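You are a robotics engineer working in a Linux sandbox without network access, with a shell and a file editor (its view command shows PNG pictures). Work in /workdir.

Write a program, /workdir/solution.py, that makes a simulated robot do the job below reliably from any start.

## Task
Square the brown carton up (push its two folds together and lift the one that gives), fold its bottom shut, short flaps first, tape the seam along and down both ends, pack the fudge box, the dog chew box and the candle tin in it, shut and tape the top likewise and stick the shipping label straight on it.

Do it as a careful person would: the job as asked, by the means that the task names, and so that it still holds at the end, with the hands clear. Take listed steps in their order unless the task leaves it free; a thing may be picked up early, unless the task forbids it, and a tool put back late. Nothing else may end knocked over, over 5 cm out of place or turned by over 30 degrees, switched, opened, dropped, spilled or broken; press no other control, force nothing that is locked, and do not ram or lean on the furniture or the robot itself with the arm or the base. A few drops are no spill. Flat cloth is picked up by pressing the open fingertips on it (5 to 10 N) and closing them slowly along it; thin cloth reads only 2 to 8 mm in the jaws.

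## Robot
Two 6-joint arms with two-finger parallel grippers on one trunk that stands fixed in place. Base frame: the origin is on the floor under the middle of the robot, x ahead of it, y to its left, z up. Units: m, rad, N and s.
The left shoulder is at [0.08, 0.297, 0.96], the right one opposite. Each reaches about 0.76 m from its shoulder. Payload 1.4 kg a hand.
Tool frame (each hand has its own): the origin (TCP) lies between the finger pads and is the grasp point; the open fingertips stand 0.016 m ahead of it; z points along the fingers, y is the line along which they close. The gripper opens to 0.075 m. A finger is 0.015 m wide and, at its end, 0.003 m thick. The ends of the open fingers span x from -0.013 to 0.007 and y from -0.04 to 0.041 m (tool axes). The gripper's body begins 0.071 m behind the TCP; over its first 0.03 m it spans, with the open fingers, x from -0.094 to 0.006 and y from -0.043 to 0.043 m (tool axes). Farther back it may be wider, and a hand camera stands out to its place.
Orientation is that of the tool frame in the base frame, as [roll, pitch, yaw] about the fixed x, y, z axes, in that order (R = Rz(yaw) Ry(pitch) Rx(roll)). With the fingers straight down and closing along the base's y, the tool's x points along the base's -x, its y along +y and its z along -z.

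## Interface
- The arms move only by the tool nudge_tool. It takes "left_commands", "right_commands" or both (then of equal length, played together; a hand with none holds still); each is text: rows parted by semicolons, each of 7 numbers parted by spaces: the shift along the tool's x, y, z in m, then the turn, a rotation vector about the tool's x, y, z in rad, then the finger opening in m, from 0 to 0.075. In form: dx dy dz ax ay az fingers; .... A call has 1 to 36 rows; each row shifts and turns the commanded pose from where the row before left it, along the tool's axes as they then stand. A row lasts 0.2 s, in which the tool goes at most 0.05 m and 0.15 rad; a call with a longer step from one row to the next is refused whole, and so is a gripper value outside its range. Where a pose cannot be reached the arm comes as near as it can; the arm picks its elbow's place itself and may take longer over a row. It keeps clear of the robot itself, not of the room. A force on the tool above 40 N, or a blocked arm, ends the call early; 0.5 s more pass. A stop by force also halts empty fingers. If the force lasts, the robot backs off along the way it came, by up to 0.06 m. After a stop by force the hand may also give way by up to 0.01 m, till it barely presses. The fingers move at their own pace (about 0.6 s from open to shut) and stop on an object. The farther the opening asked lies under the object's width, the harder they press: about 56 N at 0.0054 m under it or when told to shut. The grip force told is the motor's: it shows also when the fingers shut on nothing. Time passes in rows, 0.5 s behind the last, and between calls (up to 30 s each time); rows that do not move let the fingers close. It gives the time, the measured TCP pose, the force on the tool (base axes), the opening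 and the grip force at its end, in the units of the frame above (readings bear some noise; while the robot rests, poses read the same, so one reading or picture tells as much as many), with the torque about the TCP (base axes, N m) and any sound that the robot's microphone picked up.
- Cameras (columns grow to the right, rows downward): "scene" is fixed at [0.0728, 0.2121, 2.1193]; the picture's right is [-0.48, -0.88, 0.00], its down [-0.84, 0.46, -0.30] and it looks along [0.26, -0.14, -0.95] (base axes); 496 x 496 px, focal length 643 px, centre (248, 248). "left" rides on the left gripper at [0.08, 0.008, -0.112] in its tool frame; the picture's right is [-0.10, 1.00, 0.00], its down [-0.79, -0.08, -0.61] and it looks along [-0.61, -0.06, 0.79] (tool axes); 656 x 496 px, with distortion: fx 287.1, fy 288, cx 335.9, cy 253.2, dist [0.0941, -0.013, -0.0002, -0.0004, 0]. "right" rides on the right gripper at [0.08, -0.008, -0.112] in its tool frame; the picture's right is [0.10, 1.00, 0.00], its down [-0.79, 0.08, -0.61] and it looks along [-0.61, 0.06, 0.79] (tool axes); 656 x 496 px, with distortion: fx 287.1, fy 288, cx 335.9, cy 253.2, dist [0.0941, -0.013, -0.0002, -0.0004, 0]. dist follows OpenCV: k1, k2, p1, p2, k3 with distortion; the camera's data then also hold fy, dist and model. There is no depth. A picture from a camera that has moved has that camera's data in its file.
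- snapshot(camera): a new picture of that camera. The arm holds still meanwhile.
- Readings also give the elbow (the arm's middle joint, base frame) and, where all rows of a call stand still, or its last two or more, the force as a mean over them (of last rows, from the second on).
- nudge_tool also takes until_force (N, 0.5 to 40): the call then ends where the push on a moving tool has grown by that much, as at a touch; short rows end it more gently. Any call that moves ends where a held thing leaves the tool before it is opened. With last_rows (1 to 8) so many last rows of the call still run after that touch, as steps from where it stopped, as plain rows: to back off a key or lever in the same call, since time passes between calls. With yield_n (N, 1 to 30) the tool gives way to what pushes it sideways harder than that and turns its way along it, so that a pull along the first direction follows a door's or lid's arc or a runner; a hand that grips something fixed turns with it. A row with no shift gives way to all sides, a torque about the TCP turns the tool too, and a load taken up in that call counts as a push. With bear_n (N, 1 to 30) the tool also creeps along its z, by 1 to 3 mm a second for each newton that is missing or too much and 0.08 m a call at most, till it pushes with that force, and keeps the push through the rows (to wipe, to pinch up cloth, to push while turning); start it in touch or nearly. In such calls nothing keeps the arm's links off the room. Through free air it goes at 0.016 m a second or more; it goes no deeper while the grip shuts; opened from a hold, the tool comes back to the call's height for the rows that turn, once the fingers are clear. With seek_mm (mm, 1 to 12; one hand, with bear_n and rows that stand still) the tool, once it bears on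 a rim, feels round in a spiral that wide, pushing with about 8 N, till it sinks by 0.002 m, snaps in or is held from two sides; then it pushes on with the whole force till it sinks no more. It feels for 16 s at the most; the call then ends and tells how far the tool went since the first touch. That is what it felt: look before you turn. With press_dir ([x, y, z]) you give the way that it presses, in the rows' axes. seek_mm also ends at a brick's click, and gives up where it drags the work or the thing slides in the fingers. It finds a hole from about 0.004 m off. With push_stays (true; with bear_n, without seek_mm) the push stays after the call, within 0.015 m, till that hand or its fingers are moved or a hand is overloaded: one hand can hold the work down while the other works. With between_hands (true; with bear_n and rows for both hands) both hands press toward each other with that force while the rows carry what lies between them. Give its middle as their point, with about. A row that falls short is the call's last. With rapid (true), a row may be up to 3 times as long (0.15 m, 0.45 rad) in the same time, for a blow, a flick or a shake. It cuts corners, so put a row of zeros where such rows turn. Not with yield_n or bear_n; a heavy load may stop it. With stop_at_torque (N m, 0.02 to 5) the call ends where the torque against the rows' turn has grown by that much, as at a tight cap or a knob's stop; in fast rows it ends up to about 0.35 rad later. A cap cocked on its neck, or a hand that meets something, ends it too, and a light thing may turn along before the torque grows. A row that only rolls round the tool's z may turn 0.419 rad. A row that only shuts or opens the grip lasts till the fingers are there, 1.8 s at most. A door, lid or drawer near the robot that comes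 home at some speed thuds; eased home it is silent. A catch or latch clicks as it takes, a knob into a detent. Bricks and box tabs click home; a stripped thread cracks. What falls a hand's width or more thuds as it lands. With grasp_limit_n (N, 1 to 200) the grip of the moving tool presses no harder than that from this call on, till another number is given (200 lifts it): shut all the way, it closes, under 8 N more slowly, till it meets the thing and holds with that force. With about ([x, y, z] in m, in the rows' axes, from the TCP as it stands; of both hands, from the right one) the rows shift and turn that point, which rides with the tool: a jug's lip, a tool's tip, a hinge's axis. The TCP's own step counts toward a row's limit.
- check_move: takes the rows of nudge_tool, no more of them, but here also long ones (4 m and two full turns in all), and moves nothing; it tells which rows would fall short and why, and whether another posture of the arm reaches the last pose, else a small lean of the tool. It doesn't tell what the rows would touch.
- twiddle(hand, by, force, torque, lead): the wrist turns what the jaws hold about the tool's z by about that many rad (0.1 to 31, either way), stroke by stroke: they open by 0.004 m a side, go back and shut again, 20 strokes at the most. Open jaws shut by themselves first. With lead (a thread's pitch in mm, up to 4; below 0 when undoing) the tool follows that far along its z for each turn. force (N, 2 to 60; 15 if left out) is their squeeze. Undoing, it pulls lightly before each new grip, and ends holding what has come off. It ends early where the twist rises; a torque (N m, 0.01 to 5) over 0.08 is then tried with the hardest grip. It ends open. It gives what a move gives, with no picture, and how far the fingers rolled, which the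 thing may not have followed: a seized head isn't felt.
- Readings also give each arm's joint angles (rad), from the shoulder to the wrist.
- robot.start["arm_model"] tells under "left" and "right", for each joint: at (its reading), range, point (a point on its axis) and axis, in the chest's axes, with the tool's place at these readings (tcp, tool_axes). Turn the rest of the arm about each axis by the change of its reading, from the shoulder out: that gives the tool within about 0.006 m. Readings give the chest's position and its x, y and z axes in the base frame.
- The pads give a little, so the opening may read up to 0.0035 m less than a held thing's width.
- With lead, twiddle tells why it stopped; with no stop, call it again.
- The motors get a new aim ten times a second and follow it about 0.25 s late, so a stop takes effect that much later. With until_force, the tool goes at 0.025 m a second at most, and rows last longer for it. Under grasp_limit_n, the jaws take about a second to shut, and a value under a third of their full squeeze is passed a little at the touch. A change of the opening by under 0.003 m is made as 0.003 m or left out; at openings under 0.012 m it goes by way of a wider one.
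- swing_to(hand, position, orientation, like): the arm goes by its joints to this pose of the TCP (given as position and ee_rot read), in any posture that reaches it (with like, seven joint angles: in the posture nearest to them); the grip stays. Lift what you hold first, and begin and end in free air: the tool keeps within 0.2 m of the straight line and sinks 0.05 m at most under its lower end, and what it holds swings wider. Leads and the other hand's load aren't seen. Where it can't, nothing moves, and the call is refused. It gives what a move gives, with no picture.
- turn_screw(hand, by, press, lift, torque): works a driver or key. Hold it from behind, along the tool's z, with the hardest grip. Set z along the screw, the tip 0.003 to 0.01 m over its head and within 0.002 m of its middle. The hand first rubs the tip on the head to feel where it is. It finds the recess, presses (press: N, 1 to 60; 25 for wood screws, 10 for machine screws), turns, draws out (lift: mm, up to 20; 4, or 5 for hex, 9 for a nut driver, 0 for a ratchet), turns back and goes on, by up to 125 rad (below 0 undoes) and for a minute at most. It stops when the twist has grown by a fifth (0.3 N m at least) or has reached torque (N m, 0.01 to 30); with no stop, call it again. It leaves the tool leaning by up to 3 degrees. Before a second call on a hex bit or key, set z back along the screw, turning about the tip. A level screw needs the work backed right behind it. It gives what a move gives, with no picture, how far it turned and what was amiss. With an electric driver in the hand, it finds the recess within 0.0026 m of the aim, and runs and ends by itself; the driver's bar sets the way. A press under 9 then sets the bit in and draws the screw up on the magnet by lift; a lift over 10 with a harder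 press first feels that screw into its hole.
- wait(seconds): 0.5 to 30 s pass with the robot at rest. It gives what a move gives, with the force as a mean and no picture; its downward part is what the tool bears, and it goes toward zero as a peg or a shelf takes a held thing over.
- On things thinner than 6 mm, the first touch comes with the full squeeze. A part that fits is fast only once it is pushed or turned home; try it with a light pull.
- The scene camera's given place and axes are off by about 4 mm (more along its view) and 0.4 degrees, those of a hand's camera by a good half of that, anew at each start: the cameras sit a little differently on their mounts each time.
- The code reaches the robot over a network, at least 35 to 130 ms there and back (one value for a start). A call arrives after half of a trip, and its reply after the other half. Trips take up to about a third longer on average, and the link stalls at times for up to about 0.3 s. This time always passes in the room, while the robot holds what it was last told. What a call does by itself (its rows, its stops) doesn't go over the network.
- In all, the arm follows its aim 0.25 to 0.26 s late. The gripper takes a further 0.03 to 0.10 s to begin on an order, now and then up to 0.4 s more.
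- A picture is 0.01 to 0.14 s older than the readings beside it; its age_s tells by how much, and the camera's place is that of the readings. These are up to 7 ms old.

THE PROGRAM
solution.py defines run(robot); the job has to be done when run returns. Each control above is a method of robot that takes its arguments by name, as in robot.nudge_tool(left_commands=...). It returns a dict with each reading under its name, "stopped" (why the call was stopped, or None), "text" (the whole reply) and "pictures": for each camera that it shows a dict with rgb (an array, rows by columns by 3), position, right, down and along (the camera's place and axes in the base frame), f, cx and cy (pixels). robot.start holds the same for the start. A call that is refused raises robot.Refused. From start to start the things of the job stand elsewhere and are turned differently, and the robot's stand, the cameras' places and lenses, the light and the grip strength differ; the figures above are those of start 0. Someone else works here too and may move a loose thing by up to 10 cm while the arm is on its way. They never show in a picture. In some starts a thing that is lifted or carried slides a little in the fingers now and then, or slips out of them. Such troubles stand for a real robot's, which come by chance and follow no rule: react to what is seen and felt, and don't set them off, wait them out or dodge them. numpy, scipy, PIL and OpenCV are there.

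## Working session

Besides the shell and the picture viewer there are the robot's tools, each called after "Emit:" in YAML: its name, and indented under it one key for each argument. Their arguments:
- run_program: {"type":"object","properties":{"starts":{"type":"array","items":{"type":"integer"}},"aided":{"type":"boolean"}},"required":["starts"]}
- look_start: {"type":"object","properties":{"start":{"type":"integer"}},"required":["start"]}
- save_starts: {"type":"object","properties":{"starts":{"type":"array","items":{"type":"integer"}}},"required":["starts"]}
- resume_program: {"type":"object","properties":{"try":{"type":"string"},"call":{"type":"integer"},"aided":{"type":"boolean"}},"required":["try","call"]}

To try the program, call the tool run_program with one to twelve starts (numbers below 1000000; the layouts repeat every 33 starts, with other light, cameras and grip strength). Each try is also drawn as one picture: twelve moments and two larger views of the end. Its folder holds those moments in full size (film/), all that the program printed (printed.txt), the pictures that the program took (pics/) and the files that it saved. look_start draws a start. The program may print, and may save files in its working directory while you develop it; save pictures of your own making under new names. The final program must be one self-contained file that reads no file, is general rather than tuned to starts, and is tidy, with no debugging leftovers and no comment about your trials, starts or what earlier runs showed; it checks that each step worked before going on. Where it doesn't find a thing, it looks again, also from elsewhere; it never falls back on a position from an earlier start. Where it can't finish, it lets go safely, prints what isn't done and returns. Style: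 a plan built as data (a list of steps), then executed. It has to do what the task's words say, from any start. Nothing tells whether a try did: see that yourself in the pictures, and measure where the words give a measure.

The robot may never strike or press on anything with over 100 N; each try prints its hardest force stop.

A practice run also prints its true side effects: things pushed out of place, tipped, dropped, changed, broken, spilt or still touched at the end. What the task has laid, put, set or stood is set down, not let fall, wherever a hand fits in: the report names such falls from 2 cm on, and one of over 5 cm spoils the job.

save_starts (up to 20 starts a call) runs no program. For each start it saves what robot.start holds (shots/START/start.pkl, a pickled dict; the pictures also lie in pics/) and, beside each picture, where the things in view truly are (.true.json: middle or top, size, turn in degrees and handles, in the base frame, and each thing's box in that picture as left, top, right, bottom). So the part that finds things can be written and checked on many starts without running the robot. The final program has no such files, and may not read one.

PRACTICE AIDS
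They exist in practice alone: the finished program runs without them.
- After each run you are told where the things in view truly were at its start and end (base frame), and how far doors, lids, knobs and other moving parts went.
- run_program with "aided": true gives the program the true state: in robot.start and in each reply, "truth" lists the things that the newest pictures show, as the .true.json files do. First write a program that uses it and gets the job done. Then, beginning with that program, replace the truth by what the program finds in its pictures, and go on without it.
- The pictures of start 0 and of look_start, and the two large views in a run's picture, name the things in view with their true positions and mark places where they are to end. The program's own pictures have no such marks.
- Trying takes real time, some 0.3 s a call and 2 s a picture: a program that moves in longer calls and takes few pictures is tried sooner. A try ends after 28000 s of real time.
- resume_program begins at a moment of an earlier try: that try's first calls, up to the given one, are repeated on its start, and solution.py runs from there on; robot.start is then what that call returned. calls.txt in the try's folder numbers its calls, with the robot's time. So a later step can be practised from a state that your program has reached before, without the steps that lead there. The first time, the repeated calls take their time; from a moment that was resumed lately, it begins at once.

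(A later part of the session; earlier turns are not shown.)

```bash
cd /workdir; cat src/c_see.py src/d_bench.py
```

```text
from b_rig import *


# ---------------------------------------------------------------- pictures

TINTS = {"tan": (0.19, 0.29, 0.12, 2.6), "pink": (0.42, -0.12, 0.16, 2.0), "yellow": (0.15, 0.85, 0.15, 1.7),
         "teal": (-0.40, 0.02, 0.14, 2.0), "red": (0.85, 0.07, 0.2, 2.0)}
FINGER = np.array([[0.002, 0, 0.017], [-0.004, 0.002, 0.017], [0.002, 0.016, -0.058],
                   [-0.06, 0, -0.06], [-0.06, 0.016, -0.07]])
PALM = box((-0.094, 0.006), (-0.043, 0.043), (-0.101, -0.071))
CAMERA = box((0.0, 0.096), (-0.016, 0.016), (-0.128, -0.1))


def hand_pieces(T, width):
    """The fingers, the gripper's body and its camera as convex pieces."""
    fingers = [(FINGER + Y * width / 2) * [1, side, 1] for side in (1, -1)]
    return [carried(T, piece) for piece in fingers + [PALM, CAMERA]]


def link_pieces(arm, q):
    """The arm from the shoulder to the gripper as convex pieces."""
    T, points, _ = arm.chain(q)
    ends = [*points[1:], carried(T, [-0.044, 0, -0.11])]
    ball = np.vstack([0.034 * box(*[(-1, 1)] * 3), 0.055 * np.eye(3), -0.055 * np.eye(3)])
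    return [np.vstack([a + ball, b + ball]) for a, b in zip(ends, ends[1:])]


class View:
    """A picture freed of lens distortion, kept as lightness and two colour ratios."""

    def __init__(self, picture, grey=None):
        R = np.column_stack([picture["right"], picture["down"], picture["along"]])
        self.place = pose(picture["position"], Rotation.from_matrix(R).as_matrix())
        self.K = np.array([[picture["f"], 0, picture["cx"] - 0.5],
                           [0, picture.get("fy", picture["f"]), picture["cy"] - 0.5], [0, 0, 1]])
        dist = np.array(picture.get("dist", np.zeros(5)))
        rgb = cv2.undistort(cv2.GaussianBlur(picture["rgb"].astype(np.float32), (0, 0), 0.6), self.K, dist)
        self.free = (cv2.undistort(np.ones(rgb.shape[:2], np.float32), self.K, dist) > 0.99).astype(np.uint8)
        self.glare = rgb[..., 0] > 243
        r, g, b = np.log(rgb + 10).transpose(2, 0, 1)
        self.light, tint = (r + g + b) / 3, np.dstack([r - g, g - b])
        if grey is None:
            grey, bright = np.array([0, 0.06]), tint[(self.light > 4.5) & (self.light < 5.45)]
            for radius in (0.15, 0.08, 0.05):
                grey = np.median(bright[np.linalg.norm(bright - grey, axis=1) < radius], axis=0)
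        self.grey, self.tint, self.maps = grey, tint - grey.astype(np.float32), {}

    def project(self, points):
        Q = (points - self.place[:3, 3]) @ self.place[:3, :3] @ self.K.T
        return np.clip(Q[..., :2] / np.maximum(Q[..., 2:], 0.01), -4000, 4000)

    def cover(self, pieces):
        """The pixels that these convex pieces cover."""
        mask = np.zeros_like(self.free)
        for piece in pieces:
            cv2.fillConvexPoly(mask, cv2.convexHull((self.project(piece) * 8).astype(np.int32)), 1, shift=3)
        return mask

    def without(self, pieces, before=None):
        """The same view with these pieces left out, or those of them that are nearer than a point."""
        eye, view = self.place[:3, 3], copy.copy(self)
        depth = np.inf if before is None else np.linalg.norm(before - eye)
        pieces = [p for p in pieces
                  if ((p - eye) @ self.place[:3, 2]).min() > 0.015 and np.linalg.norm(p.mean(0) - eye) < depth]
        view.free = self.free & (1 - cv2.dilate(self.cover(pieces), np.ones((9, 9), np.uint8)))
        return view

    def like(self, colour):
        """From 1 where a pixel has this colour to -1 where it has not."""
        if colour not in self.maps:
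            if colour == "grey":
                score = -self.like("tan")
            elif colour == "brown":
                smooth = cv2.GaussianBlur(self.tint, (0, 0), 0.9)
                unlike_wood = np.maximum(smooth @ np.float32([59, -32]), 12 * smooth[..., 1] - 5)
                glaring = np.where(self.glare, 16 * smooth[..., 1] - 1.5, -1)
                score = np.maximum(np.minimum(self.like("tan"), unlike_wood), glaring)
            elif colour == "white":
                score = np.minimum((self.light - np.percentile(self.light, 99.8) + 0.2) * 6,
                                   (0.22 - np.linalg.norm(self.tint, axis=2)) * 10)
            else:
                a, b, leeway, most = TINTS[colour]
                size = np.hypot(a, b)
                share = self.tint @ np.float32([a, b]) / size ** 2
                off = np.abs(self.tint @ np.float32([-b, a])) / size
                score = np.minimum(np.minimum(2 * share - 1, 2 * (most - share)), 3 * (1 - off / leeway))
            self.maps[colour] = np.clip(score, -1, 1).astype(np.float32)
        return self.maps[colour]

    def read(self, image, pixels):
        return cv2.remap(image, pixels.astype(np.float32), None, cv2.INTER_LINEAR)

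    def share(self, colour, points):
        """How many of these points are in sight, and which share of them has the colour."""
        pixels = self.project(points)[None]
        seen = self.read(self.free, pixels) > 0
        return seen.sum(), (self.read(self.like(colour), pixels)[seen] > 0).sum() / max(seen.sum(), 1)


# ---------------------------------------------------------------- fitting shapes to pictures
# A shape maps its parameters (x, y, heading and more) to convex pieces, listed by their colour.

def scan(views, shape, height, band, centre, reach, headings):
    """The place and heading at which the shape's outline from above best fits the views."""
    cell = 0.004
    extent = max(np.abs(p[:, :2]).max() for pieces in shape([0, 0, 45]).values() for p in pieces) * 1.42 + band
    half, span = int(extent / cell), int(reach / cell)
    line = np.arange(-half - span, half + span + 1) * cell
    grid = np.dstack([*np.meshgrid(centre[0] + line, centre[1] + line), np.full((len(line),) * 2, BOARD + height)])
    pixels = [v.project(grid) for v in views]
    maps = {c: sum(v.read(v.like(c) * v.free, p) for v, p in zip(views, pixels)) for c in shape([0, 0, 0])}
    disc = cv2.getStructuringElement(cv2.MORPH_ELLIPSE, (2 * int(band / cell) + 1,) * 2)
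    found = []
    for heading in headings:
        score = 0
        for colour, pieces in shape([0, 0, heading]).items():
            mask = np.zeros((2 * half + 1,) * 2, np.float32)
            for piece in pieces:
                cv2.fillConvexPoly(mask, cv2.convexHull(np.round(piece[:, :2] / cell + half).astype(np.int32)), 1)
            inner, outer = mask - cv2.erode(mask, disc), cv2.dilate(mask, disc) - mask
            score = score + cv2.matchTemplate(maps[colour], inner / inner.sum() - outer / outer.sum(), cv2.TM_CCORR)
        _, best, _, (i, j) = cv2.minMaxLoc(score)
        found.append((best, centre[0] + (i - span) * cell, centre[1] + (j - span) * cell, heading))
    return np.array(max(found)[1:])


def climb(views, shape, x, steps):
    """Varies the parameters by these steps, and then finer ones, till the shape covers its colours best."""
    maps = [{c: v.like(c) * v.free for c in shape(x)} for v in views]

    def score(x):
        return sum(np.sum(m[c], where=v.cover(pieces).view(bool))
                   for c, pieces in shape(x).items() for v, m in zip(views, maps))
    best = score(x)
    for scale in (1, 0.5, 0.25, 0.125):
        for _ in range(12):
            start = x
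            for d in np.diag(steps)[np.nonzero(steps)] * scale:
                best, x = max([(best, x), (score(x + d), x + d), (score(x - d), x - d)], key=lambda s: s[0])
            if x is start:
                break
    return x


def edges(view, colour, pieces, reach):
    """Points along the pieces' silhouette with their normals, and how far out the colour really ends."""
    pixels, rows, first = view.project(np.vstack(pieces)), [], 0
    for piece in pieces:
        hull = first + cv2.convexHull(pixels[first:first + len(piece)].astype(np.float32), returnPoints=False).ravel()
        for a, b in zip(hull, np.roll(hull, -1)):
            count = int(np.linalg.norm(pixels[b] - pixels[a]) / 4) + 1
            rows += [(a, b, (k + 0.5) / count) for k in range(count)]
        first += len(piece)
    a, b, k = np.array(rows).T
    mix = np.zeros((len(rows), len(pixels)))
    mix[np.arange(len(rows)), a.astype(int)] += 1 - k
    mix[np.arange(len(rows)), b.astype(int)] += k
    along = pixels[b.astype(int)] - pixels[a.astype(int)]
    normal = along[:, ::-1] * [1, -1] / (np.linalg.norm(along, axis=1, keepdims=True) + 1e-9)
    offsets = np.arange(-reach - 2, reach + 2.1, 0.5)
    line = (mix @ pixels)[:, None] + normal[:, None] * offsets[:, None]
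    beyond = view.read(view.cover(pieces), (mix @ pixels + 2.5 * normal)[None])[0] == 0
    free = view.read(view.free, line) > 0
    profile = view.read(view.like(colour), line)
    windows = np.lib.stride_tricks.sliding_window_view(profile, 10, axis=1)
    contrast = windows[..., 0] - windows[..., 9]
    where = offsets[:-9] + 0.5 * ((windows.sum(-1) - 10 * windows[..., 9]) / np.maximum(contrast, 0.1) - 0.5)
    contrast = contrast * (free[:, :-9] & free[:, 9:] & (windows[..., 4] > 0) & (windows[..., 5] <= 0))
    pick = np.arange(len(rows)), np.argmax(np.minimum(contrast, 1) * np.exp(-(offsets[4:-5] / reach) ** 2), axis=1)
    keep = beyond & free[:, len(offsets) // 2]
    return mix[keep], normal[keep], where[pick][keep], (contrast[pick] > 0.8)[keep]


Fit = namedtuple("Fit", "x information support")


def refine(views, shape, x, spread, reaches=(10, 6, 4, 3, 3), mean=None):
    """Draws the shape's silhouette onto the colour edges; spread is how far each parameter may stray."""
    mean, spread = x if mean is None else mean, np.array(spread, float)
    for reach in reaches:
        shapes = [shape(x + d) for d in np.vstack([0 * spread, np.diag(spread) * 1e-3])]
        J, offsets, hits = [], [], []
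        for view, colour in itertools.product(views, shapes[0]):
            mix, normal, offset, hit = edges(view, colour, shapes[0][colour], reach)
            pixels = np.array([view.project(np.vstack(s[colour])) for s in shapes])
            J.append(((mix @ (pixels[1:] - pixels[0])) * normal).sum(-1).T * 1e3)
            offsets.append(offset * hit)
            hits.append(hit)
        J, offsets, hits = np.vstack(J), np.concatenate(offsets), np.concatenate(hits)
        step = np.zeros(len(x))
        for _ in range(5):
            weight = 0.3 * hits / (1 + ((offsets - J @ step) / (0.35 * reach)) ** 2) ** 2
            H = J.T @ (J * weight[:, None])
            step = np.linalg.solve(H + np.eye(len(x)), J.T @ (weight * offsets) - (x - mean) / spread)
        x = x + step * spread
    support = np.sum(hits & (np.abs(offsets - J @ step) < 1.5)) / max(len(hits), 20)
    return Fit(x, H / np.outer(spread, spread), support)


def doubt(fit):
    """How unsure the fit's place on the board is."""
    return np.sqrt(np.trace(np.linalg.inv(fit.information + 1e-3 * np.eye(len(fit.x)))[:2, :2]))


# ---------------------------------------------------------------- the things

def frame(x, height=0.0):
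    return pose([x[0], x[1], BOARD + height], rot(UP, x[2]))


def rigid(**parts):
    """The shape of a thing that only shifts and turns on the board."""
    return lambda x: {colour: [carried(frame(x), p) for p in pieces] for colour, pieces in parts.items()}


def sheet(y0, y1, half, z0, z1):
    return np.array([[-half, y0, z0], [half, y0, z0], [-half, y1, z1], [half, y1, z1]])


def flap_axes(outward, angle):
    """The directions along and out of a flap that is folded inward by this angle from upright."""
    return UP * cos(angle) - outward * sin(angle), outward * cos(angle) + UP * sin(angle)


# The carton's own y runs along its seams to the left. Its fourth parameter is the angle between its walls.
HALF_WIDTH, HALF_LENGTH, FLAP = 0.0875, 0.1225, 0.085
INVERTED, UPRIGHT = 0.187, 0.1045
PACKING_BOARD = rigid(grey=[box((-0.1853, 0.1853), (-0.46, 0.46), (-0.008, 0))])
FLAT = rigid(brown=[sheet(0.2023, 0.035, 0.1337, 0.007, 0.0125), sheet(0.035, -0.2033, 0.1372, 0.0125, 0.0125),
                    sheet(0.2023, -0.032, 0.1363, 0.002, 0.002), sheet(-0.038, -0.2033, 0.1325, 0.002, 0.008),
                    sheet(0.2055, -0.206, 0.05, 0.006, 0.011)])


def lying(x):
    """The squared carton on its side."""
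    under = sheet(-HALF_LENGTH, HALF_LENGTH, 0.136, 0, 0)
    return rigid(brown=[np.vstack([under, under + 2 * HALF_WIDTH * np.array([0, -cos(x[3]), sin(x[3])])])])(x)


class Standing(namedtuple("Standing", "hinge")):
    """The carton on end; x[4:] are the angles of the left, near, right and far flaps."""

    def __call__(self, x):
        across, along = HALF_WIDTH * np.array([sin(x[3]), -cos(x[3]), 0]), HALF_LENGTH * Y
        foot = np.array([along + across, along - across, -along - across, across - along])
        rim = foot + UP * self.hinge
        flaps = [np.array([p, q] * 2) + np.outer([0, 0, FLAP, FLAP], flap_axes(unit(np.cross(q - p, UP)), angle)[0])
                 for p, q, angle in zip(rim, np.roll(rim, -1, axis=0), x[4:])]
        return rigid(brown=[np.vstack([foot, rim + UP * 0.001])] + flaps)(x)


FUDGE, CHEWS, TIN, GUN, LABEL = "fudge box", "dog chew box", "candle tin", "tape gun", "shipping label"
Thing = namedtuple("Thing", "colour pieces level headings body")
FUDGE_BODY = [box((-0.055, 0.055), (-0.026, 0.026), (0, 0.036))]
CHEWS_BODY = [box((-0.05, 0.05), (-0.0275, 0.0275), (0, 0.04))]
HANDLE = box((-0.152, -0.024), (-0.0275, -0.0065), (0.014, 0.044))
LABEL_FACE = box((-0.057, 0.057), (-0.038, 0.038), [0.075])
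THINGS = {
    FUDGE: Thing("pink", FUDGE_BODY, 0.022, range(0, 180, 10), FUDGE_BODY),
    CHEWS: Thing("yellow", CHEWS_BODY, 0.024, range(0, 180, 10), CHEWS_BODY),
    TIN: Thing("teal", [drum(0, 0, 0.023, [0.04])], 0.04, [0], [drum(0, 0, 0.0275, (0, 0.04))]),
    GUN: Thing("red", [HANDLE, drum(0.037, 0.01, 0.036, [0.053])], 0.044, range(0, 360, 8),
               [HANDLE, drum(0.037, 0.01, 0.055, (0, 0.055)), box((0.06, 0.154), (-0.063, 0.0), (0, 0.058))]),
    LABEL: Thing("white", [LABEL_FACE], 0.075, range(-40, 41, 8),
                 [LABEL_FACE, box((-0.034, 0.085), (-0.06, 0.06), (0, 0.075))])}


def body(name, x):
    return [carried(frame(x), piece) for piece in THINGS[name].body]


# ---------------------------------------------------------------- calibration

ARM_SPREAD = np.r_[0.02, 0.015, 0.015, 0.05, 0.05, 0.05, [0.008] * 3, [0.009] * 3, 0.002, 0.002, 0.005, [0.004] * 3]
SCENE_SPREAD = np.array([0.004, 0.004, 0.012, 0.007, 0.007, 0.007])
Sighting = namedtuple("Sighting", "camera place joints fit")


def resect(view, carton, board, turn):
    """Fits the camera's displacement and the board's place to a view of the flat carton."""
    def shape(x, with_board=True):
        T = view.place @ inverse(twist(x[:6])) @ inverse(view.place)
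        parts = {**FLAT(carton), **(PACKING_BOARD(x[6:]) if with_board else {})}
        return {colour: [carried(T, p) for p in pieces] for colour, pieces in parts.items()}
    start, spread = np.r_[np.zeros(6), board], [0.02] * 3 + [0.1] * 3 + [0.004, 0.004, 0.5]
    x = climb([view], lambda x: shape(x, False), start, np.r_[0, 0, 0, [turn] * 3, 0, 0, 0])
    x = refine([view], lambda x: shape(x, False), x, spread, (16, 12, 8, 5), start).x
    return refine([view], shape, x, spread, (8, 5, 3, 3), start)


class Calibration:
    """The errors of the arms' readings and of the cameras' mounts, as found from sightings of the flat carton."""

    def __init__(self, model):
        self.model, self.arm = model, dict(model)
        self.mount = {camera: np.eye(4) for camera in (*HANDS, "scene")}

    def place(self, camera, given, joints):
        """Where a camera truly is."""
        if camera != "scene":
            given = self.arm[camera].fk(joints) @ inverse(self.model[camera].fk(joints)) @ given
        return given @ self.mount[camera]

    def solve(self, sightings, carton, board):
        """Gives the true places of the carton and the board, and how badly each sighting fits."""
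        spread = np.r_[ARM_SPREAD, ARM_SPREAD, SCENE_SPREAD, 0.03, 0.03, 3, 0.01, 0.01, 1]
        floor = np.diag(np.r_[[0.0005] * 3, [0.001] * 3, 0.0005, 0.0005, 0.05] ** 2)
        roots = []
        for s in sightings:
            values, vectors = np.linalg.eigh(s.fit.information @ np.linalg.inv(np.eye(9) + floor @ s.fit.information))
            roots.append(np.sqrt(np.maximum(values, 0))[:, None] * vectors.T)

        def errors(z):
            p = z * spread
            for hand, a in zip(HANDS, (p[:18], p[18:36])):
                self.arm[hand], self.mount[hand] = self.model[hand].corrected(a[:6], a[6:12]), twist(a[12:])
            self.mount["scene"] = twist(p[36:42])
            back = frame(carton) @ inverse(frame(carton + p[42:45]))
            seen = [untwist(inverse(s.place) @ back @ self.place(s.camera, s.place, s.joints)) for s in sightings]
            return np.array([root @ (np.r_[d, board + p[45:]] - s.fit.x) for root, d, s in zip(roots, seen, sightings)])
        z = least_squares(lambda z: np.r_[errors(z).ravel(), z], np.zeros(len(spread)),
                          loss="soft_l1", f_scale=2.5, max_nfev=25).x
        misfit, p = np.linalg.norm(errors(z), axis=1), z * spread
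        B = frame(carton + p[42:45]) @ inverse(frame(carton)) @ frame(board + p[45:])
        return carton + p[42:45], np.r_[B[:2, 3], heading_of(B[:3, 0])], misfit
from c_see import *

# ---------------------------------------------------------------- what the robot knows of the bench

Shot = namedtuple("Shot", "camera view joints widths")
PARKED = {h: pose([0.28, SIDE[h] * 0.44, 1.08], axes(dipped(X, 65), x=-X)) for h in HANDS}
VANTAGES = [(-0.08, 0.35, 0.3), (-0.16, 0.26, 0.34), (0.0, 0.3, 0.26)]
SURVEY = [(-0.14, 0.3, 1.1, -0.05, -90), (0.05, 0.1, 1.05, 0.1, -90), (-0.14, 0.05, 1.05, 0.1, -45),
          (-0.05, 0.15, 1.05, -0.05, -45), (-0.14, 0.2, 1.15, -0.05, 0), (-0.14, 0.15, 1.1, 0, 135)]
WELL_SEEN = 0.45
Held = namedtuple("Held", "hand name grasp origin")


class Bench:
    """Keeps track of the carton and the other things, and takes the hands safely past them."""

    def __init__(self, robot):
        self.rig = Rig(robot)
        self.calibration, self.grey = Calibration(self.rig.model), {}
        self.board, self.places = None, {}
        self.shape, self.carton = FLAT, None
        self.held = self.gun_home = self.resting = None

    def carton_body(self):
        return [] if self.carton is None else self.shape(self.carton)["brown"]

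    def bodies(self, *left_out):
        return [p for name, x in self.places.items() if name not in left_out for p in body(name, x)]

    def load(self, hand, T):
        """The pieces of what this hand holds, with the hand at T."""
        if not self.held or self.held.hand != hand:
            return []
        return [carried(T @ inverse(self.held.grasp), piece) for piece in THINGS[self.held.name].body]

    def travel(self, jaws=None, **targets):
        """Takes the hands up, over whatever is in their way, and down to these poses."""
        paths = {}
        for hand, T in targets.items():
            now = self.rig.aimed(hand)
            ends = [np.vstack(hand_pieces(P, OPEN) + self.load(hand, P)) for P in (now, T)]
            way = np.vstack(ends) * [1, 1, 0]
            below = [p[:, 2].max() for p in self.carton_body() + self.bodies() if apart(way, p * [1, 1, 0]) < 0.03]
            floor = max(below, default=BOARD) + 0.03
            raised = [shifted(P, UP * max(0, floor - end[:, 2].min())) for P, end in zip((now, T), ends)]
            paths[hand] = raised + [T]
        self.rig.move(jaws=jaws, rest=1, **paths)

    def park(self, *hands):
        self.travel({h: OPEN for h in hands}, **{h: PARKED[h] for h in hands})

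    def check_grip(self, hand, least, most, what):
        if not least < self.rig.width(hand) < most:
            raise Trouble("%s is not between the %s fingers" % (what, hand))

    def shoot(self, camera):
        view = View(self.rig.robot.snapshot(camera=camera)["pictures"][camera], self.grey.get(camera))
        self.grey[camera] = view.grey
        return Shot(camera, view, {h: self.rig.joints(h) for h in HANDS}, {h: self.rig.width(h) for h in HANDS})

    def develop(self, shot):
        """The shot's view from the camera's true place, with the robot's own parts left out."""
        view, pieces = copy.copy(shot.view), []
        view.place = self.calibration.place(shot.camera, view.place, shot.joints.get(shot.camera))
        for hand, q in shot.joints.items():
            arm = self.calibration.arm[hand]
            parts = hand_pieces(arm.fk(q), shot.widths[hand])
            pieces += parts[:3] if hand == shot.camera else parts + link_pieces(arm, q)
        view = view.without(pieces)
        if shot.camera in HANDS:
            view.free[335:] = 0
        return view

    def look(self, *cameras):
        return [self.develop(self.shoot(camera)) for camera in cameras]

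    def watch(self, hands, target, vantage, turn=0.0):
        """Points the hands' cameras at the target, each from its own side."""
        eyes = {h: target + rot(UP, turn) @ np.multiply(vantage, [1, SIDE[h], 1]) for h in hands}
        self.travel({h: OPEN for h in hands}, **{h: aim(np.maximum(eyes[h], [0.24, -1, 0]), target) for h in hands})

    def survey(self):
        """Calibrates the arms and cameras on the flat carton, and finds all things."""
        self.park(*HANDS)
        self.rig.anchor(*HANDS)
        shots = [self.shoot("scene")]
        board, carton = self.first_sight(shots[0])
        for hand in HANDS:
            side = SIDE[hand]
            for ahead, aside, height, offset, roll in SURVEY:
                eye = np.array([0.205 + carton[0] / 2 + ahead, carton[1] / 2 + side * aside, height])
                target = np.array([carton[0], carton[1] + side * offset, BOARD])
                self.rig.move(rest=1, **{hand: aim(eye, target, rot(target - eye, side * roll) @ -X)})
                shots.append(self.shoot(hand))
            self.park(hand)
        shots.append(self.shoot("scene"))
        self.calibration = Calibration(self.rig.model)
        sightings = [Sighting(s.camera, s.view.place, s.joints.get(s.camera),
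                              resect(self.develop(s), carton, board, 0.05 if s.camera in HANDS else 0)) for s in shots]
        self.carton, self.board, misfit = self.calibration.solve(sightings, carton, board)
        good = [s.camera for s, m in zip(sightings, misfit) if m < 10 and s.fit.support > WELL_SEEN]
        if min(map(good.count, HANDS)) < 5 or misfit[[0, -1]].max() > 20:
            raise Trouble("the views of the flat carton disagree")
        self.rig.arm = dict(self.calibration.arm)
        views = [self.develop(shot) for shot in shots]
        self.places = {}
        for name in THINGS:
            self.spot(name, views)
        for name in THINGS:
            self.place(name)

    def first_sight(self, shot):
        """Finds the board and the flat carton on it, in the scene's picture or else with a hand's camera."""
        for hand in (None, *HANDS):
            if hand:
                self.watch([hand], np.array([0.47, -0.07, BOARD]), (-0.17, 0.2, 0.45))
                shot = self.shoot(hand)
                self.park(hand)
            views = [self.develop(shot)]
            board = scan(views, PACKING_BOARD, 0, 0.016, (0.48, -0.05), 0.25, np.arange(-9, 10, 1.5))
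            board = refine(views, PACKING_BOARD, board, [0.02, 0.02, 3])
            carton = refine(views, FLAT, scan(views, FLAT, 0.01, 0.016, board.x, 0.2, range(-60, 120, 3)), [0.02, 0.02, 4])
            if min(board.support, carton.support) > WELL_SEEN:
                return board.x, carton.x
        raise Trouble("the flat carton is not to be seen")

    def spot(self, name, views):
        """Searches these views for a thing on the board, and tells whether it is there."""
        thing = THINGS[name]
        shape = rigid(**{thing.colour: thing.pieces})
        turning = len(thing.headings) > 1
        for centre, reach in ((self.places.get(name), 0.13), (self.board, 0.5)):
            if centre is None:
                continue
            x = scan(views, shape, thing.level, 0.009, centre, reach, thing.headings)
            near = [v.without(self.carton_body() + self.bodies(name), frame(x)[:3, 3]) for v in views]
            fit = refine(near, shape, climb(near, shape, x, [0.004, 0.004, 4 * turning]), [0.01, 0.01, 8 * turning + 1e-3])
            if fit.support > WELL_SEEN and doubt(fit) < 0.002:
                self.places[name] = fit.x
                return True
        return False

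    def find(self, name, hand=None):
        """Looks for a thing: with the given hand from where it is, then from other places."""
        if hand and self.spot(name, self.look(hand)):
            return
        ends = [self.board + [0, side * 0.3, 0] for side in (1, -1)]
        for x in [self.places.get(name, self.board)] + ends + [self.board]:
            looking = "left" if x[1] > self.board[1] else "right"
            self.park(*[h for h in HANDS if h != looking and self.rig.opening[h] == OPEN])
            self.watch([looking], frame(x)[:3, 3], (-0.1, 0.03, 0.33))
            if self.spot(name, self.look(looking)) or self.spot(name, self.look("scene")):
                return
        raise Trouble("the %s is not to be seen" % name)

    def place(self, name):
        """Where a thing lies on the board."""
        if name not in self.places:
            self.find(name)
        return self.places[name]

    def fit_carton(self, views, steps):
        views = [v.without(self.bodies()) for v in views]
        steps = np.array(steps, float)[:len(self.carton)]
        spread = np.array([0.02, 0.02, 5, 6, 10, 10, 10, 10])[:len(steps)]
        x = climb(views, self.shape, self.carton, steps * (np.arange(len(steps)) < 3))
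        fit = refine(views, self.shape, climb(views, self.shape, x, steps / 2), spread)
        if fit.support > 0.33 and doubt(fit) < 0.003:
            self.carton = fit.x
            return True
        return False

    def find_carton(self, hands=HANDS, here=False, steps=(0.02, 0.02, 8, 10, 0, 0, 0, 0)):
        """Measures the carton anew, starting from what is expected; gives the views."""
        height = np.vstack(self.carton_body())[:, 2].max() - BOARD
        for vantage in [None] * here + VANTAGES:
            if vantage:
                self.watch(hands, frame(self.carton, 0.01)[:3, 3], vantage + UP * 0.35 * height, self.carton[2] / 2)
            views = self.look(*HANDS, "scene")
            if self.fit_carton(views, steps):
                return views
        raise Trouble("the carton is not as expected")
```

```bash
cd /workdir; cat src/e_carton.py
```

```text
from d_bench import *

# ---------------------------------------------------------------- handling the carton

TAPING_HEADING = 55


def in_step(*moments):
    """Turns a sequence of {hand: pose} into a path for each hand."""
    return {hand: [moment[hand] for moment in moments] for hand in moments[0]}


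def raised(moment, height):
    return {hand: shifted(T, UP * height) for hand, T in moment.items()}


def work_spot(board, purpose):
    """Where on this board both arms reach the carton well: x, y, heading."""
    if purpose == "squaring":
        return np.array([min(0.483, board[0] + 0.075), min(-0.11, board[1] - 0.02), 0])
    x, y, heading, overhang = {"folding": (0.43, -0.06, 0, 0.09), "taping": (0.43, -0.11, TAPING_HEADING, 0.09),
                               "turning": (0.44, -0.09, 10, 0.1), "packing": (0.41, -0.06, 6, 0.13)}[purpose]
    return np.array([np.clip(x, board[0] - overhang, board[0] + 0.015), y, heading])


def under_wall(flat):
    """The place of the flat carton's lower long wall."""
    return flat + 0.085 * level(flat[2] + 90)


def stop_finger(y, z, lean):
    """The left fingertips as a stop for the left fold."""
    return tip([-0.005, y, z], [0.35, -sin(lean), -cos(lean)], x=-X)


def fold_finger(span, angle):
    """The right fingertips at the right fold, this far from the left fold and this steeply above it."""
    lean = 15 - 0.4 * angle
    return tip([0, 0.12 - span * cos(angle), span * sin(angle) - 0.002], [0.15, sin(lean), -cos(lean)], x=-X)


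def corner_finger(walls):
    """The right fingertips at the upper right corner of the lying carton."""
    return tip([0, -0.125 - 0.17 * cos(walls), 0.17 * sin(walls) - 0.008], [0.2, 0, -1], x=-X)


def drag(bench, target):
    """Slides the flat carton to a place under the fingertips of both hands."""
    rig, start = bench.rig, bench.carton
    middle = (start[2] + target[2]) / 2

    def hands(share, force, height=0.0):
        x = start + share * (target - start)
        spots = {h: frame(x, 0.011 + height)[:3, 3] + SIDE[h] * 0.1 * level(90 + x[2] - middle) for h in HANDS}
        return {h: rig.pushing(h, tip(spots[h], dipped(level(-SIDE[h] * 50), 58), x=-UP), -UP * force) for h in HANDS}
    bench.travel({h: 0 for h in HANDS}, **hands(0, 0, 0.05))
    rig.move(step=0.012, rest=1, **in_step(hands(0, 0), hands(0, 7)))
    rig.move(step=0.012, turn=4, rest=2, **in_step(*[hands(share, 7) for share in np.linspace(0, 1, 7)]))
    rig.move(step=0.02, **in_step(hands(1, 0), hands(1, 0, 0.08)))
    bench.carton = target


def square_up(bench):
    """Pushes the two folds together, lifts the right one and bends the walls over till they stay."""
    rig = bench.rig
    for _ in range(4):
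        C, seen = frame(under_wall(bench.carton)), bench.carton
        down = {"left": C @ stop_finger(0.13, -0.002, 38), "right": C @ fold_finger(0.43, 0)}
        bench.travel({h: 0 for h in HANDS}, **raised(down, 0.09))
        bench.find_carton(here=True)
        if np.linalg.norm((bench.carton - seen) * [1, 1, 0.003]) < 0.01:
            break
    C, spot = frame(under_wall(bench.carton)), work_spot(bench.board, "squaring") + UP * bench.carton[2]
    down = {"left": C @ stop_finger(0.13, -0.002, 38), "right": C @ fold_finger(0.43, 0)}
    rig.move(step=0.02, jaws={h: 0 for h in HANDS}, **in_step(raised(down, 0.04), down))
    rig.move(step=0.008, left=C @ stop_finger(0.105, -0.002, 38), right=C @ fold_finger(0.39, 0))
    lifting = [(0.39, 4), (0.39, 15), (0.39, 25), (0.39, 30), (0.35, 30), (0.31, 33), (0.28, 35)]
    rig.move(step=0.015, right=[C @ fold_finger(*stage) for stage in lifting])
    rig.move(step=0.01, left=C @ stop_finger(0.117, 0.012, 38))
    rig.move(step=0.01, left=frame(spot) @ stop_finger(0.117, 0.012, 38), right=frame(spot) @ fold_finger(0.28, 35))
    bench.shape, bench.carton = lying, np.r_[spot, 88]
    overbend(bench, 10)


def overbend(bench, seconds):
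    """Holds the walls bent past square for a while, lets them spring back and measures them."""
    rig, C = bench.rig, frame(bench.carton)
    rig.move(step=0.01, turn=3.5, left=C @ stop_finger(0.117, 0.009, 55), right=C @ corner_finger(95))
    rig.move(step=0.01, right=[C @ corner_finger(walls) for walls in (110, 120, 128)])
    rig.wait(seconds)
    back = [corner_finger(walls) for walls in (115, 100, 85, 75)] + [shifted(corner_finger(70), [0, -0.05, 0.03])]
    rig.move(step=0.015, right=[C @ T for T in back])
    rig.move(left=C @ stop_finger(0.167, 0.09, 55))
    bench.find_carton()


def true_up(bench):
    """Bends the walls over again as long as they rest short of square."""
    for _ in range(3):
        if bench.carton[3] > 83:
            return
        C, walls = frame(bench.carton), bench.carton[3]
        bench.travel({h: 0 for h in HANDS}, left=C @ stop_finger(0.16, 0.07, 55),
                     right=C @ shifted(corner_finger(walls), [0, -0.04, 0]))
        bench.rig.move(step=0.015, left=C @ stop_finger(0.125, 0.009, 55))
        bench.carton[3] = 88
        overbend(bench, min(0.7 * (89 - walls), 14))
    raise Trouble("the walls spring back too far")


def stand_up(bench):
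    """Takes the lying carton by its upper flap and stands it on its far end."""
    rig, C, walls = bench.rig, frame(bench.carton), bench.carton[3]
    flap = np.array([-0.108, -0.17 * cos(walls), 0.17 * sin(walls)])
    spot = work_spot(bench.board, "folding")

    def hand(point, pitch):
        return pose(point, rot(Y, pitch) @ axes(level(20), y=-UP))

    def hanging(tilt, height=0.0):
        return frame(spot) @ hand([-0.077, -0.02, height] + rot(Y, tilt) @ [-0.243, 0, 0.17], 76)
    bench.travel({"right": 0.06}, left=PARKED["left"], right=C @ hand(flap + [-0.075, -0.08, 0.06], 45))
    rig.move(step=0.025, rest=1, right=[C @ hand(flap + [-0.06, -0.02, 0.022], 35), C @ hand(flap + UP * 0.005, 25)])
    rig.move(step=0.006, rest=1, jaws={"right": 0.025}, right=C @ hand(flap + [0.002, 0.003, 0.022], 25))
    rig.move(step=0.018, rest=1, jaws={"right": 0}, right=C @ hand(flap + [0.02, 0.02, 0.09], 25))
    bench.check_grip("right", 0.001, 0.007, "the flap")
    bench.resting = {"right": BOARD + 0.19}
    rig.move(step=0.02, turn=5, rest=2, right=[C @ hand(flap + [0.02, 0.04, 0.14], 45), hanging(65, 0.025)])
    rig.move(step=0.015, rest=2, right=[hanging(tilt) for tilt in range(65, 91, 5)])
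    bench.shape, bench.carton, bench.resting = Standing(INVERTED), np.r_[spot, 88, 0, 0, 0, 0], None
    rig.grip(right=0.04)
    rig.move(right=[shifted(hanging(90), d) for d in ([-0.01, -0.02, 0.06], [-0.07, -0.2, 0.08])])
    bench.find_carton()
    if abs(bench.carton[3] - 90) > 9:
        raise Trouble("the carton does not stand square")


def fold_short_flaps(bench):
    """Folds both short flaps in at once, so that their pushes cancel."""
    rig, C = bench.rig, frame(bench.carton, bench.shape.hinge - 0.0035)

    def hands(angle, lead, away=0.0):
        poses = {}
        for hand in HANDS:
            outward = Y * SIDE[hand]
            along, out = flap_axes(outward, angle)
            poses[hand] = C @ tip(outward * (0.122 + away) + 0.066 * along - lead * out, dipped(-outward, 48), x=outward)
        return poses
    bench.travel({h: 0.06 for h in HANDS}, **raised(hands(0, -0.05), 0.06))
    rig.move(rest=1, **hands(0, -0.03))
    for angles in ((0, 10, 20, 30, 45), (60, 75, 90, 105)):
        rig.move(step=0.012, rest=1, **in_step(*[hands(angle, min(0.022, angle / 1000)) for angle in angles]))
    jammed = max(map(rig.lag, HANDS)) > 0.05
    rig.move(step=0.02, **in_step(hands(100, 0), hands(80, 0), raised(hands(40, 0, 0.05), 0.04)))
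    if not jammed:
        bench.carton[[4, 6]] = 60
    bench.find_carton(steps=(0.01, 0.01, 4, 6, 0, 0, 0, 0))
    if jammed:
        raise Trouble("the short flaps jam")


def fold_long_flaps(bench):
    """Holds the short flaps down, and creases the long ones over them by their side edges."""
    rig, C = bench.rig, frame(bench.carton, bench.shape.hinge)

    def pinch(hand, angle, lean, height, inset):
        side = SIDE[hand]
        along, _ = flap_axes(-side * X, angle)
        point = -side * 0.087 * X + side * (0.12 - inset) * Y + height * along
        return C @ tip(point, -side * Y * cos(lean) - along * sin(lean), x=-side * along)

    def easiest(hand, leans):
        return max(leans, key=lambda lean: rig.arm[hand].ease(*[pinch(hand, a, lean, 0.06, 0.033) for a in (10, 45, 82)]))
    near_lean, far_lean = easiest("left", (-15, -5, 5, 15)), easiest("right", (20, 28, 36, 45))

    def low(angle, height, force=0.0, inset=0.036):
        return rig.pushing("left", pinch("left", angle, 36, height, inset), -UP * force)

    def near(angle, inset=0.033, rise=0.0):
        return shifted(pinch("left", angle, near_lean, 0.056, inset), UP * rise)

    def far(angle, inset=0.033, rise=0.0):
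        return shifted(pinch("right", angle, far_lean, 0.06, inset), UP * rise)

    def holder(y, z, x=0.04):
        return C @ tip([x, -y, z], dipped(Y, 48), x=-Y)
    bench.travel({"left": 0.04, "right": 0}, left=shifted(low(0, 0.05, inset=-0.04), UP * 0.06), right=holder(0.09, 0.15))
    rig.move(rest=1, left=[low(0, 0.05, inset=-0.04), low(0, 0.04, inset=0.03)],
             right=[holder(0.07, 0.08), holder(0.065, 0.045)])
    rig.move(step=0.012, rest=1, jaws={"left": 0.015}, left=low(0, 0.002, 3.5), right=holder(0.06, -0.012))
    rig.grip(left=0)
    bench.check_grip("left", 0.001, 0.007, "the near flap")
    rig.move(turn=4.6, rest=1, left=[low(angle, 0.002, 3) for angle in (15, 30, 46)])
    rig.move(rest=1, jaws={"right": 0.045},
             right=[holder(0.08, 0.05), holder(0.17, 0.09, 0.07), far(3, -0.04, 0.02), far(3)])
    rig.grip(right=0)
    bench.check_grip("right", 0.001, 0.007, "the far flap")
    rig.move(turn=5.2, right=[far(angle, rise=-0.008) for angle in (12, 22, 34, 48, 64, 84)],
             left=[low(angle, 0.002, 3) for angle in (46, 45, 39, 32, 28, 26)])
    rig.move(turn=5.7, jaws={"left": 0.02}, left=low(22, 0.005), right=far(62))
    rig.move(step=0.02, rest=1, jaws={"left": 0.04}, left=[low(20, 0.03, inset=0.02), near(18)], right=[far(54), far(50)])
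    rig.grip(left=0)
    bench.check_grip("left", 0.001, 0.007, "the near flap")
    rig.move(turn=5.2, rest=1, left=[near(angle, rise=-0.006) for angle in (28, 46, 64, 84)])
    rig.move(turn=5.7, jaws={h: 0.012 for h in HANDS}, left=near(50), right=far(48))
    rig.move(jaws={h: 0.02 for h in HANDS}, left=[near(46, -0.03), near(30, -0.06, 0.08)],
             right=[far(46, -0.03), far(30, -0.06, 0.08)])
    bench.carton[4:] = 86, 38, 86, 38
    bench.find_carton(steps=(0.01, 0.01, 4, 0, 0, 0, 0, 0))


def press_long_flaps(bench):
    """Presses both long flaps flat, so that they stay low enough for one hand to hold them."""
    rig, C = bench.rig, frame(bench.carton, bench.shape.hinge)

    def hands(angle, force=0.0, away=0.0):
        poses = {}
        for hand in HANDS:
            side = SIDE[hand]
            along, out = flap_axes(-side * X, angle)
            T = C @ tip(side * np.array([-0.087, 0.045, 0]) + 0.062 * along + (0.003 + away) * out,
                        dipped(-side * Y, 50), x=side * Y)
            poses[hand] = rig.pushing(hand, T, -C[:3, :3] @ out * force)
        return poses
    bench.travel({h: 0 for h in HANDS}, **raised(hands(35, away=0.025), 0.06))
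    rig.move(**hands(35, away=0.02))
    rig.move(step=0.012, rest=2, **in_step(hands(40), hands(55, 2), hands(70, 5), hands(85, 9), hands(98, 12)))
    flat = max(rig.fingertips(hand)[2] for hand in HANDS) < C[2, 3] + 0.012
    rig.move(step=0.02, **in_step(hands(90), hands(70), hands(50, away=0.005), raised(hands(45, away=0.015), 0.04)))
    bench.carton[[5, 7]] = 50
    bench.find_carton(steps=(0.01, 0.01, 4, 0, 0, 0, 0, 0))
    if not flat:
        raise Trouble("the long flaps do not go flat")


def slide(bench, purpose):
    """Takes two opposite corners between the open fingers and slides the carton to its work spot."""
    rig, target = bench.rig, work_spot(bench.board, purpose)
    height, squeeze = (0.125, 2.5) if bench.shape.hinge == INVERTED else (0.072, 6)
    for _ in range(3):
        start = bench.carton[:3].copy()
        if np.linalg.norm((start - target) * [1, 1, 0.003]) < 0.025:
            return

        def hands(share, clearance, force):
            x, poses = start + share * (target - start), {}
            C = frame(x, height)
            for hand in HANDS:
                corner = SIDE[hand] * np.array([HALF_WIDTH, HALF_LENGTH, 0])
                facing = level(max(-125, -102 - x[2]) if hand == "left" else min(55, 92 - x[2]))
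                point = corner + unit(corner) * clearance - SIDE[hand] * 0.03 * np.abs(np.cross(UP, facing))
                T = C @ tip(point - 0.005 * facing, dipped(facing, 46), x=-UP)
                poses[hand] = rig.pushing(hand, T, -C[:3, :3] @ unit(corner) * force)
            return poses
        bench.travel({h: 0.06 for h in HANDS}, **raised(hands(0, 0.07, 0), 0.13))
        rig.move(**hands(0, 0.045, 0))
        rig.move(step=0.015, rest=1, **in_step(hands(0, 0, 0), hands(0, 0, squeeze)))
        rig.move(step=0.015, turn=4.6, rest=2, **in_step(*[hands(share, 0, squeeze) for share in (0.25, 0.5, 0.75, 1)]))
        bench.carton[:3] = target
        rig.move(step=0.02, **in_step(hands(1, 0, 0), hands(1, 0.04, 0), raised(hands(1, 0.05, 0), 0.13)))
        bench.find_carton()
    raise Trouble("the carton does not go to its place")


def turn_over(bench):
    """Lifts the carton between both hands, rolls it over with the left wrist and sets it down."""
    rig, spot = bench.rig, work_spot(bench.board, "packing")
    start, aloft, end = np.r_[bench.carton[:3], 0.119], np.array([0.44, -0.08, 13, 0.252]), np.r_[spot, 0.07]
    up = np.array([0, 0, 0, 1])

    def hands(x, roll, pitch, force=10.0, clearance=0.0):
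        C = frame(x, x[3])
        R = rot(X, pitch) @ rot(Y, roll) @ axes(-Y, x=-UP)
        upper = 0.024 * (pitch > 0) * UP
        spots = {"left": Y * (0.124 + clearance) + upper, "right": -Y * (0.126 + clearance)}
        poses = {"left": C @ tip(spots["left"] - rot(X, pitch) @ upper, R[:, 2], x=R[:, 0]),
                 "right": tip(carried(C, spots["right"]), dipped(level(88), 30 + 8 * (pitch >= 30)), x=-X)}
        return {h: rig.braced(h, T, (carried(C, spots[h]), force * (SIDE[h] * C[:3, 1] - 0.055 * UP)))
                for h, T in poses.items()}
    bench.travel({"left": 0.045, "right": 0}, **hands(start + 0.13 * up, -90, 30, 0, 0.06))
    rig.move(**hands(start, -90, 15, 0, 0.03))
    rig.move(step=0.012, rest=1, **in_step(hands(start, -90, 15, 0), hands(start, -90, 15)))
    bench.resting = {h: BOARD + start[3] for h in HANDS}
    rig.move(step=0.01, rest=1, **hands(start + 0.03 * up, -90, 12))
    rig.move(step=0.015, turn=4.6, rest=1, **in_step(hands((start + aloft) / 2 + 0.02 * up, -90, 5), hands(aloft, -90, 0)))
    rig.move(turn=6.9, rest=1, **in_step(*[hands(aloft, roll, 0) for roll in range(-60, 91, 30)]))
    rig.move(step=0.02, turn=4.6, rest=1, **in_step(hands(aloft - [0, 0, 3, 0.06], 90, 15), hands(end + 0.03 * up, 90, 30)))
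    rig.move(step=0.008, rest=1, **hands(end - 0.008 * up, 90, 30))
    bench.shape, bench.carton, bench.resting = Standing(UPRIGHT), np.r_[spot, 90, 0, 0, 0, 0], None
    rig.move(step=0.02, **in_step(hands(end, 90, 30, 0), hands(end + 0.01 * up, 90, 30, 0, 0.03),
                                  hands(end + 0.2 * up, 90, 30, 0, 0.07)))
    bench.find_carton()
```

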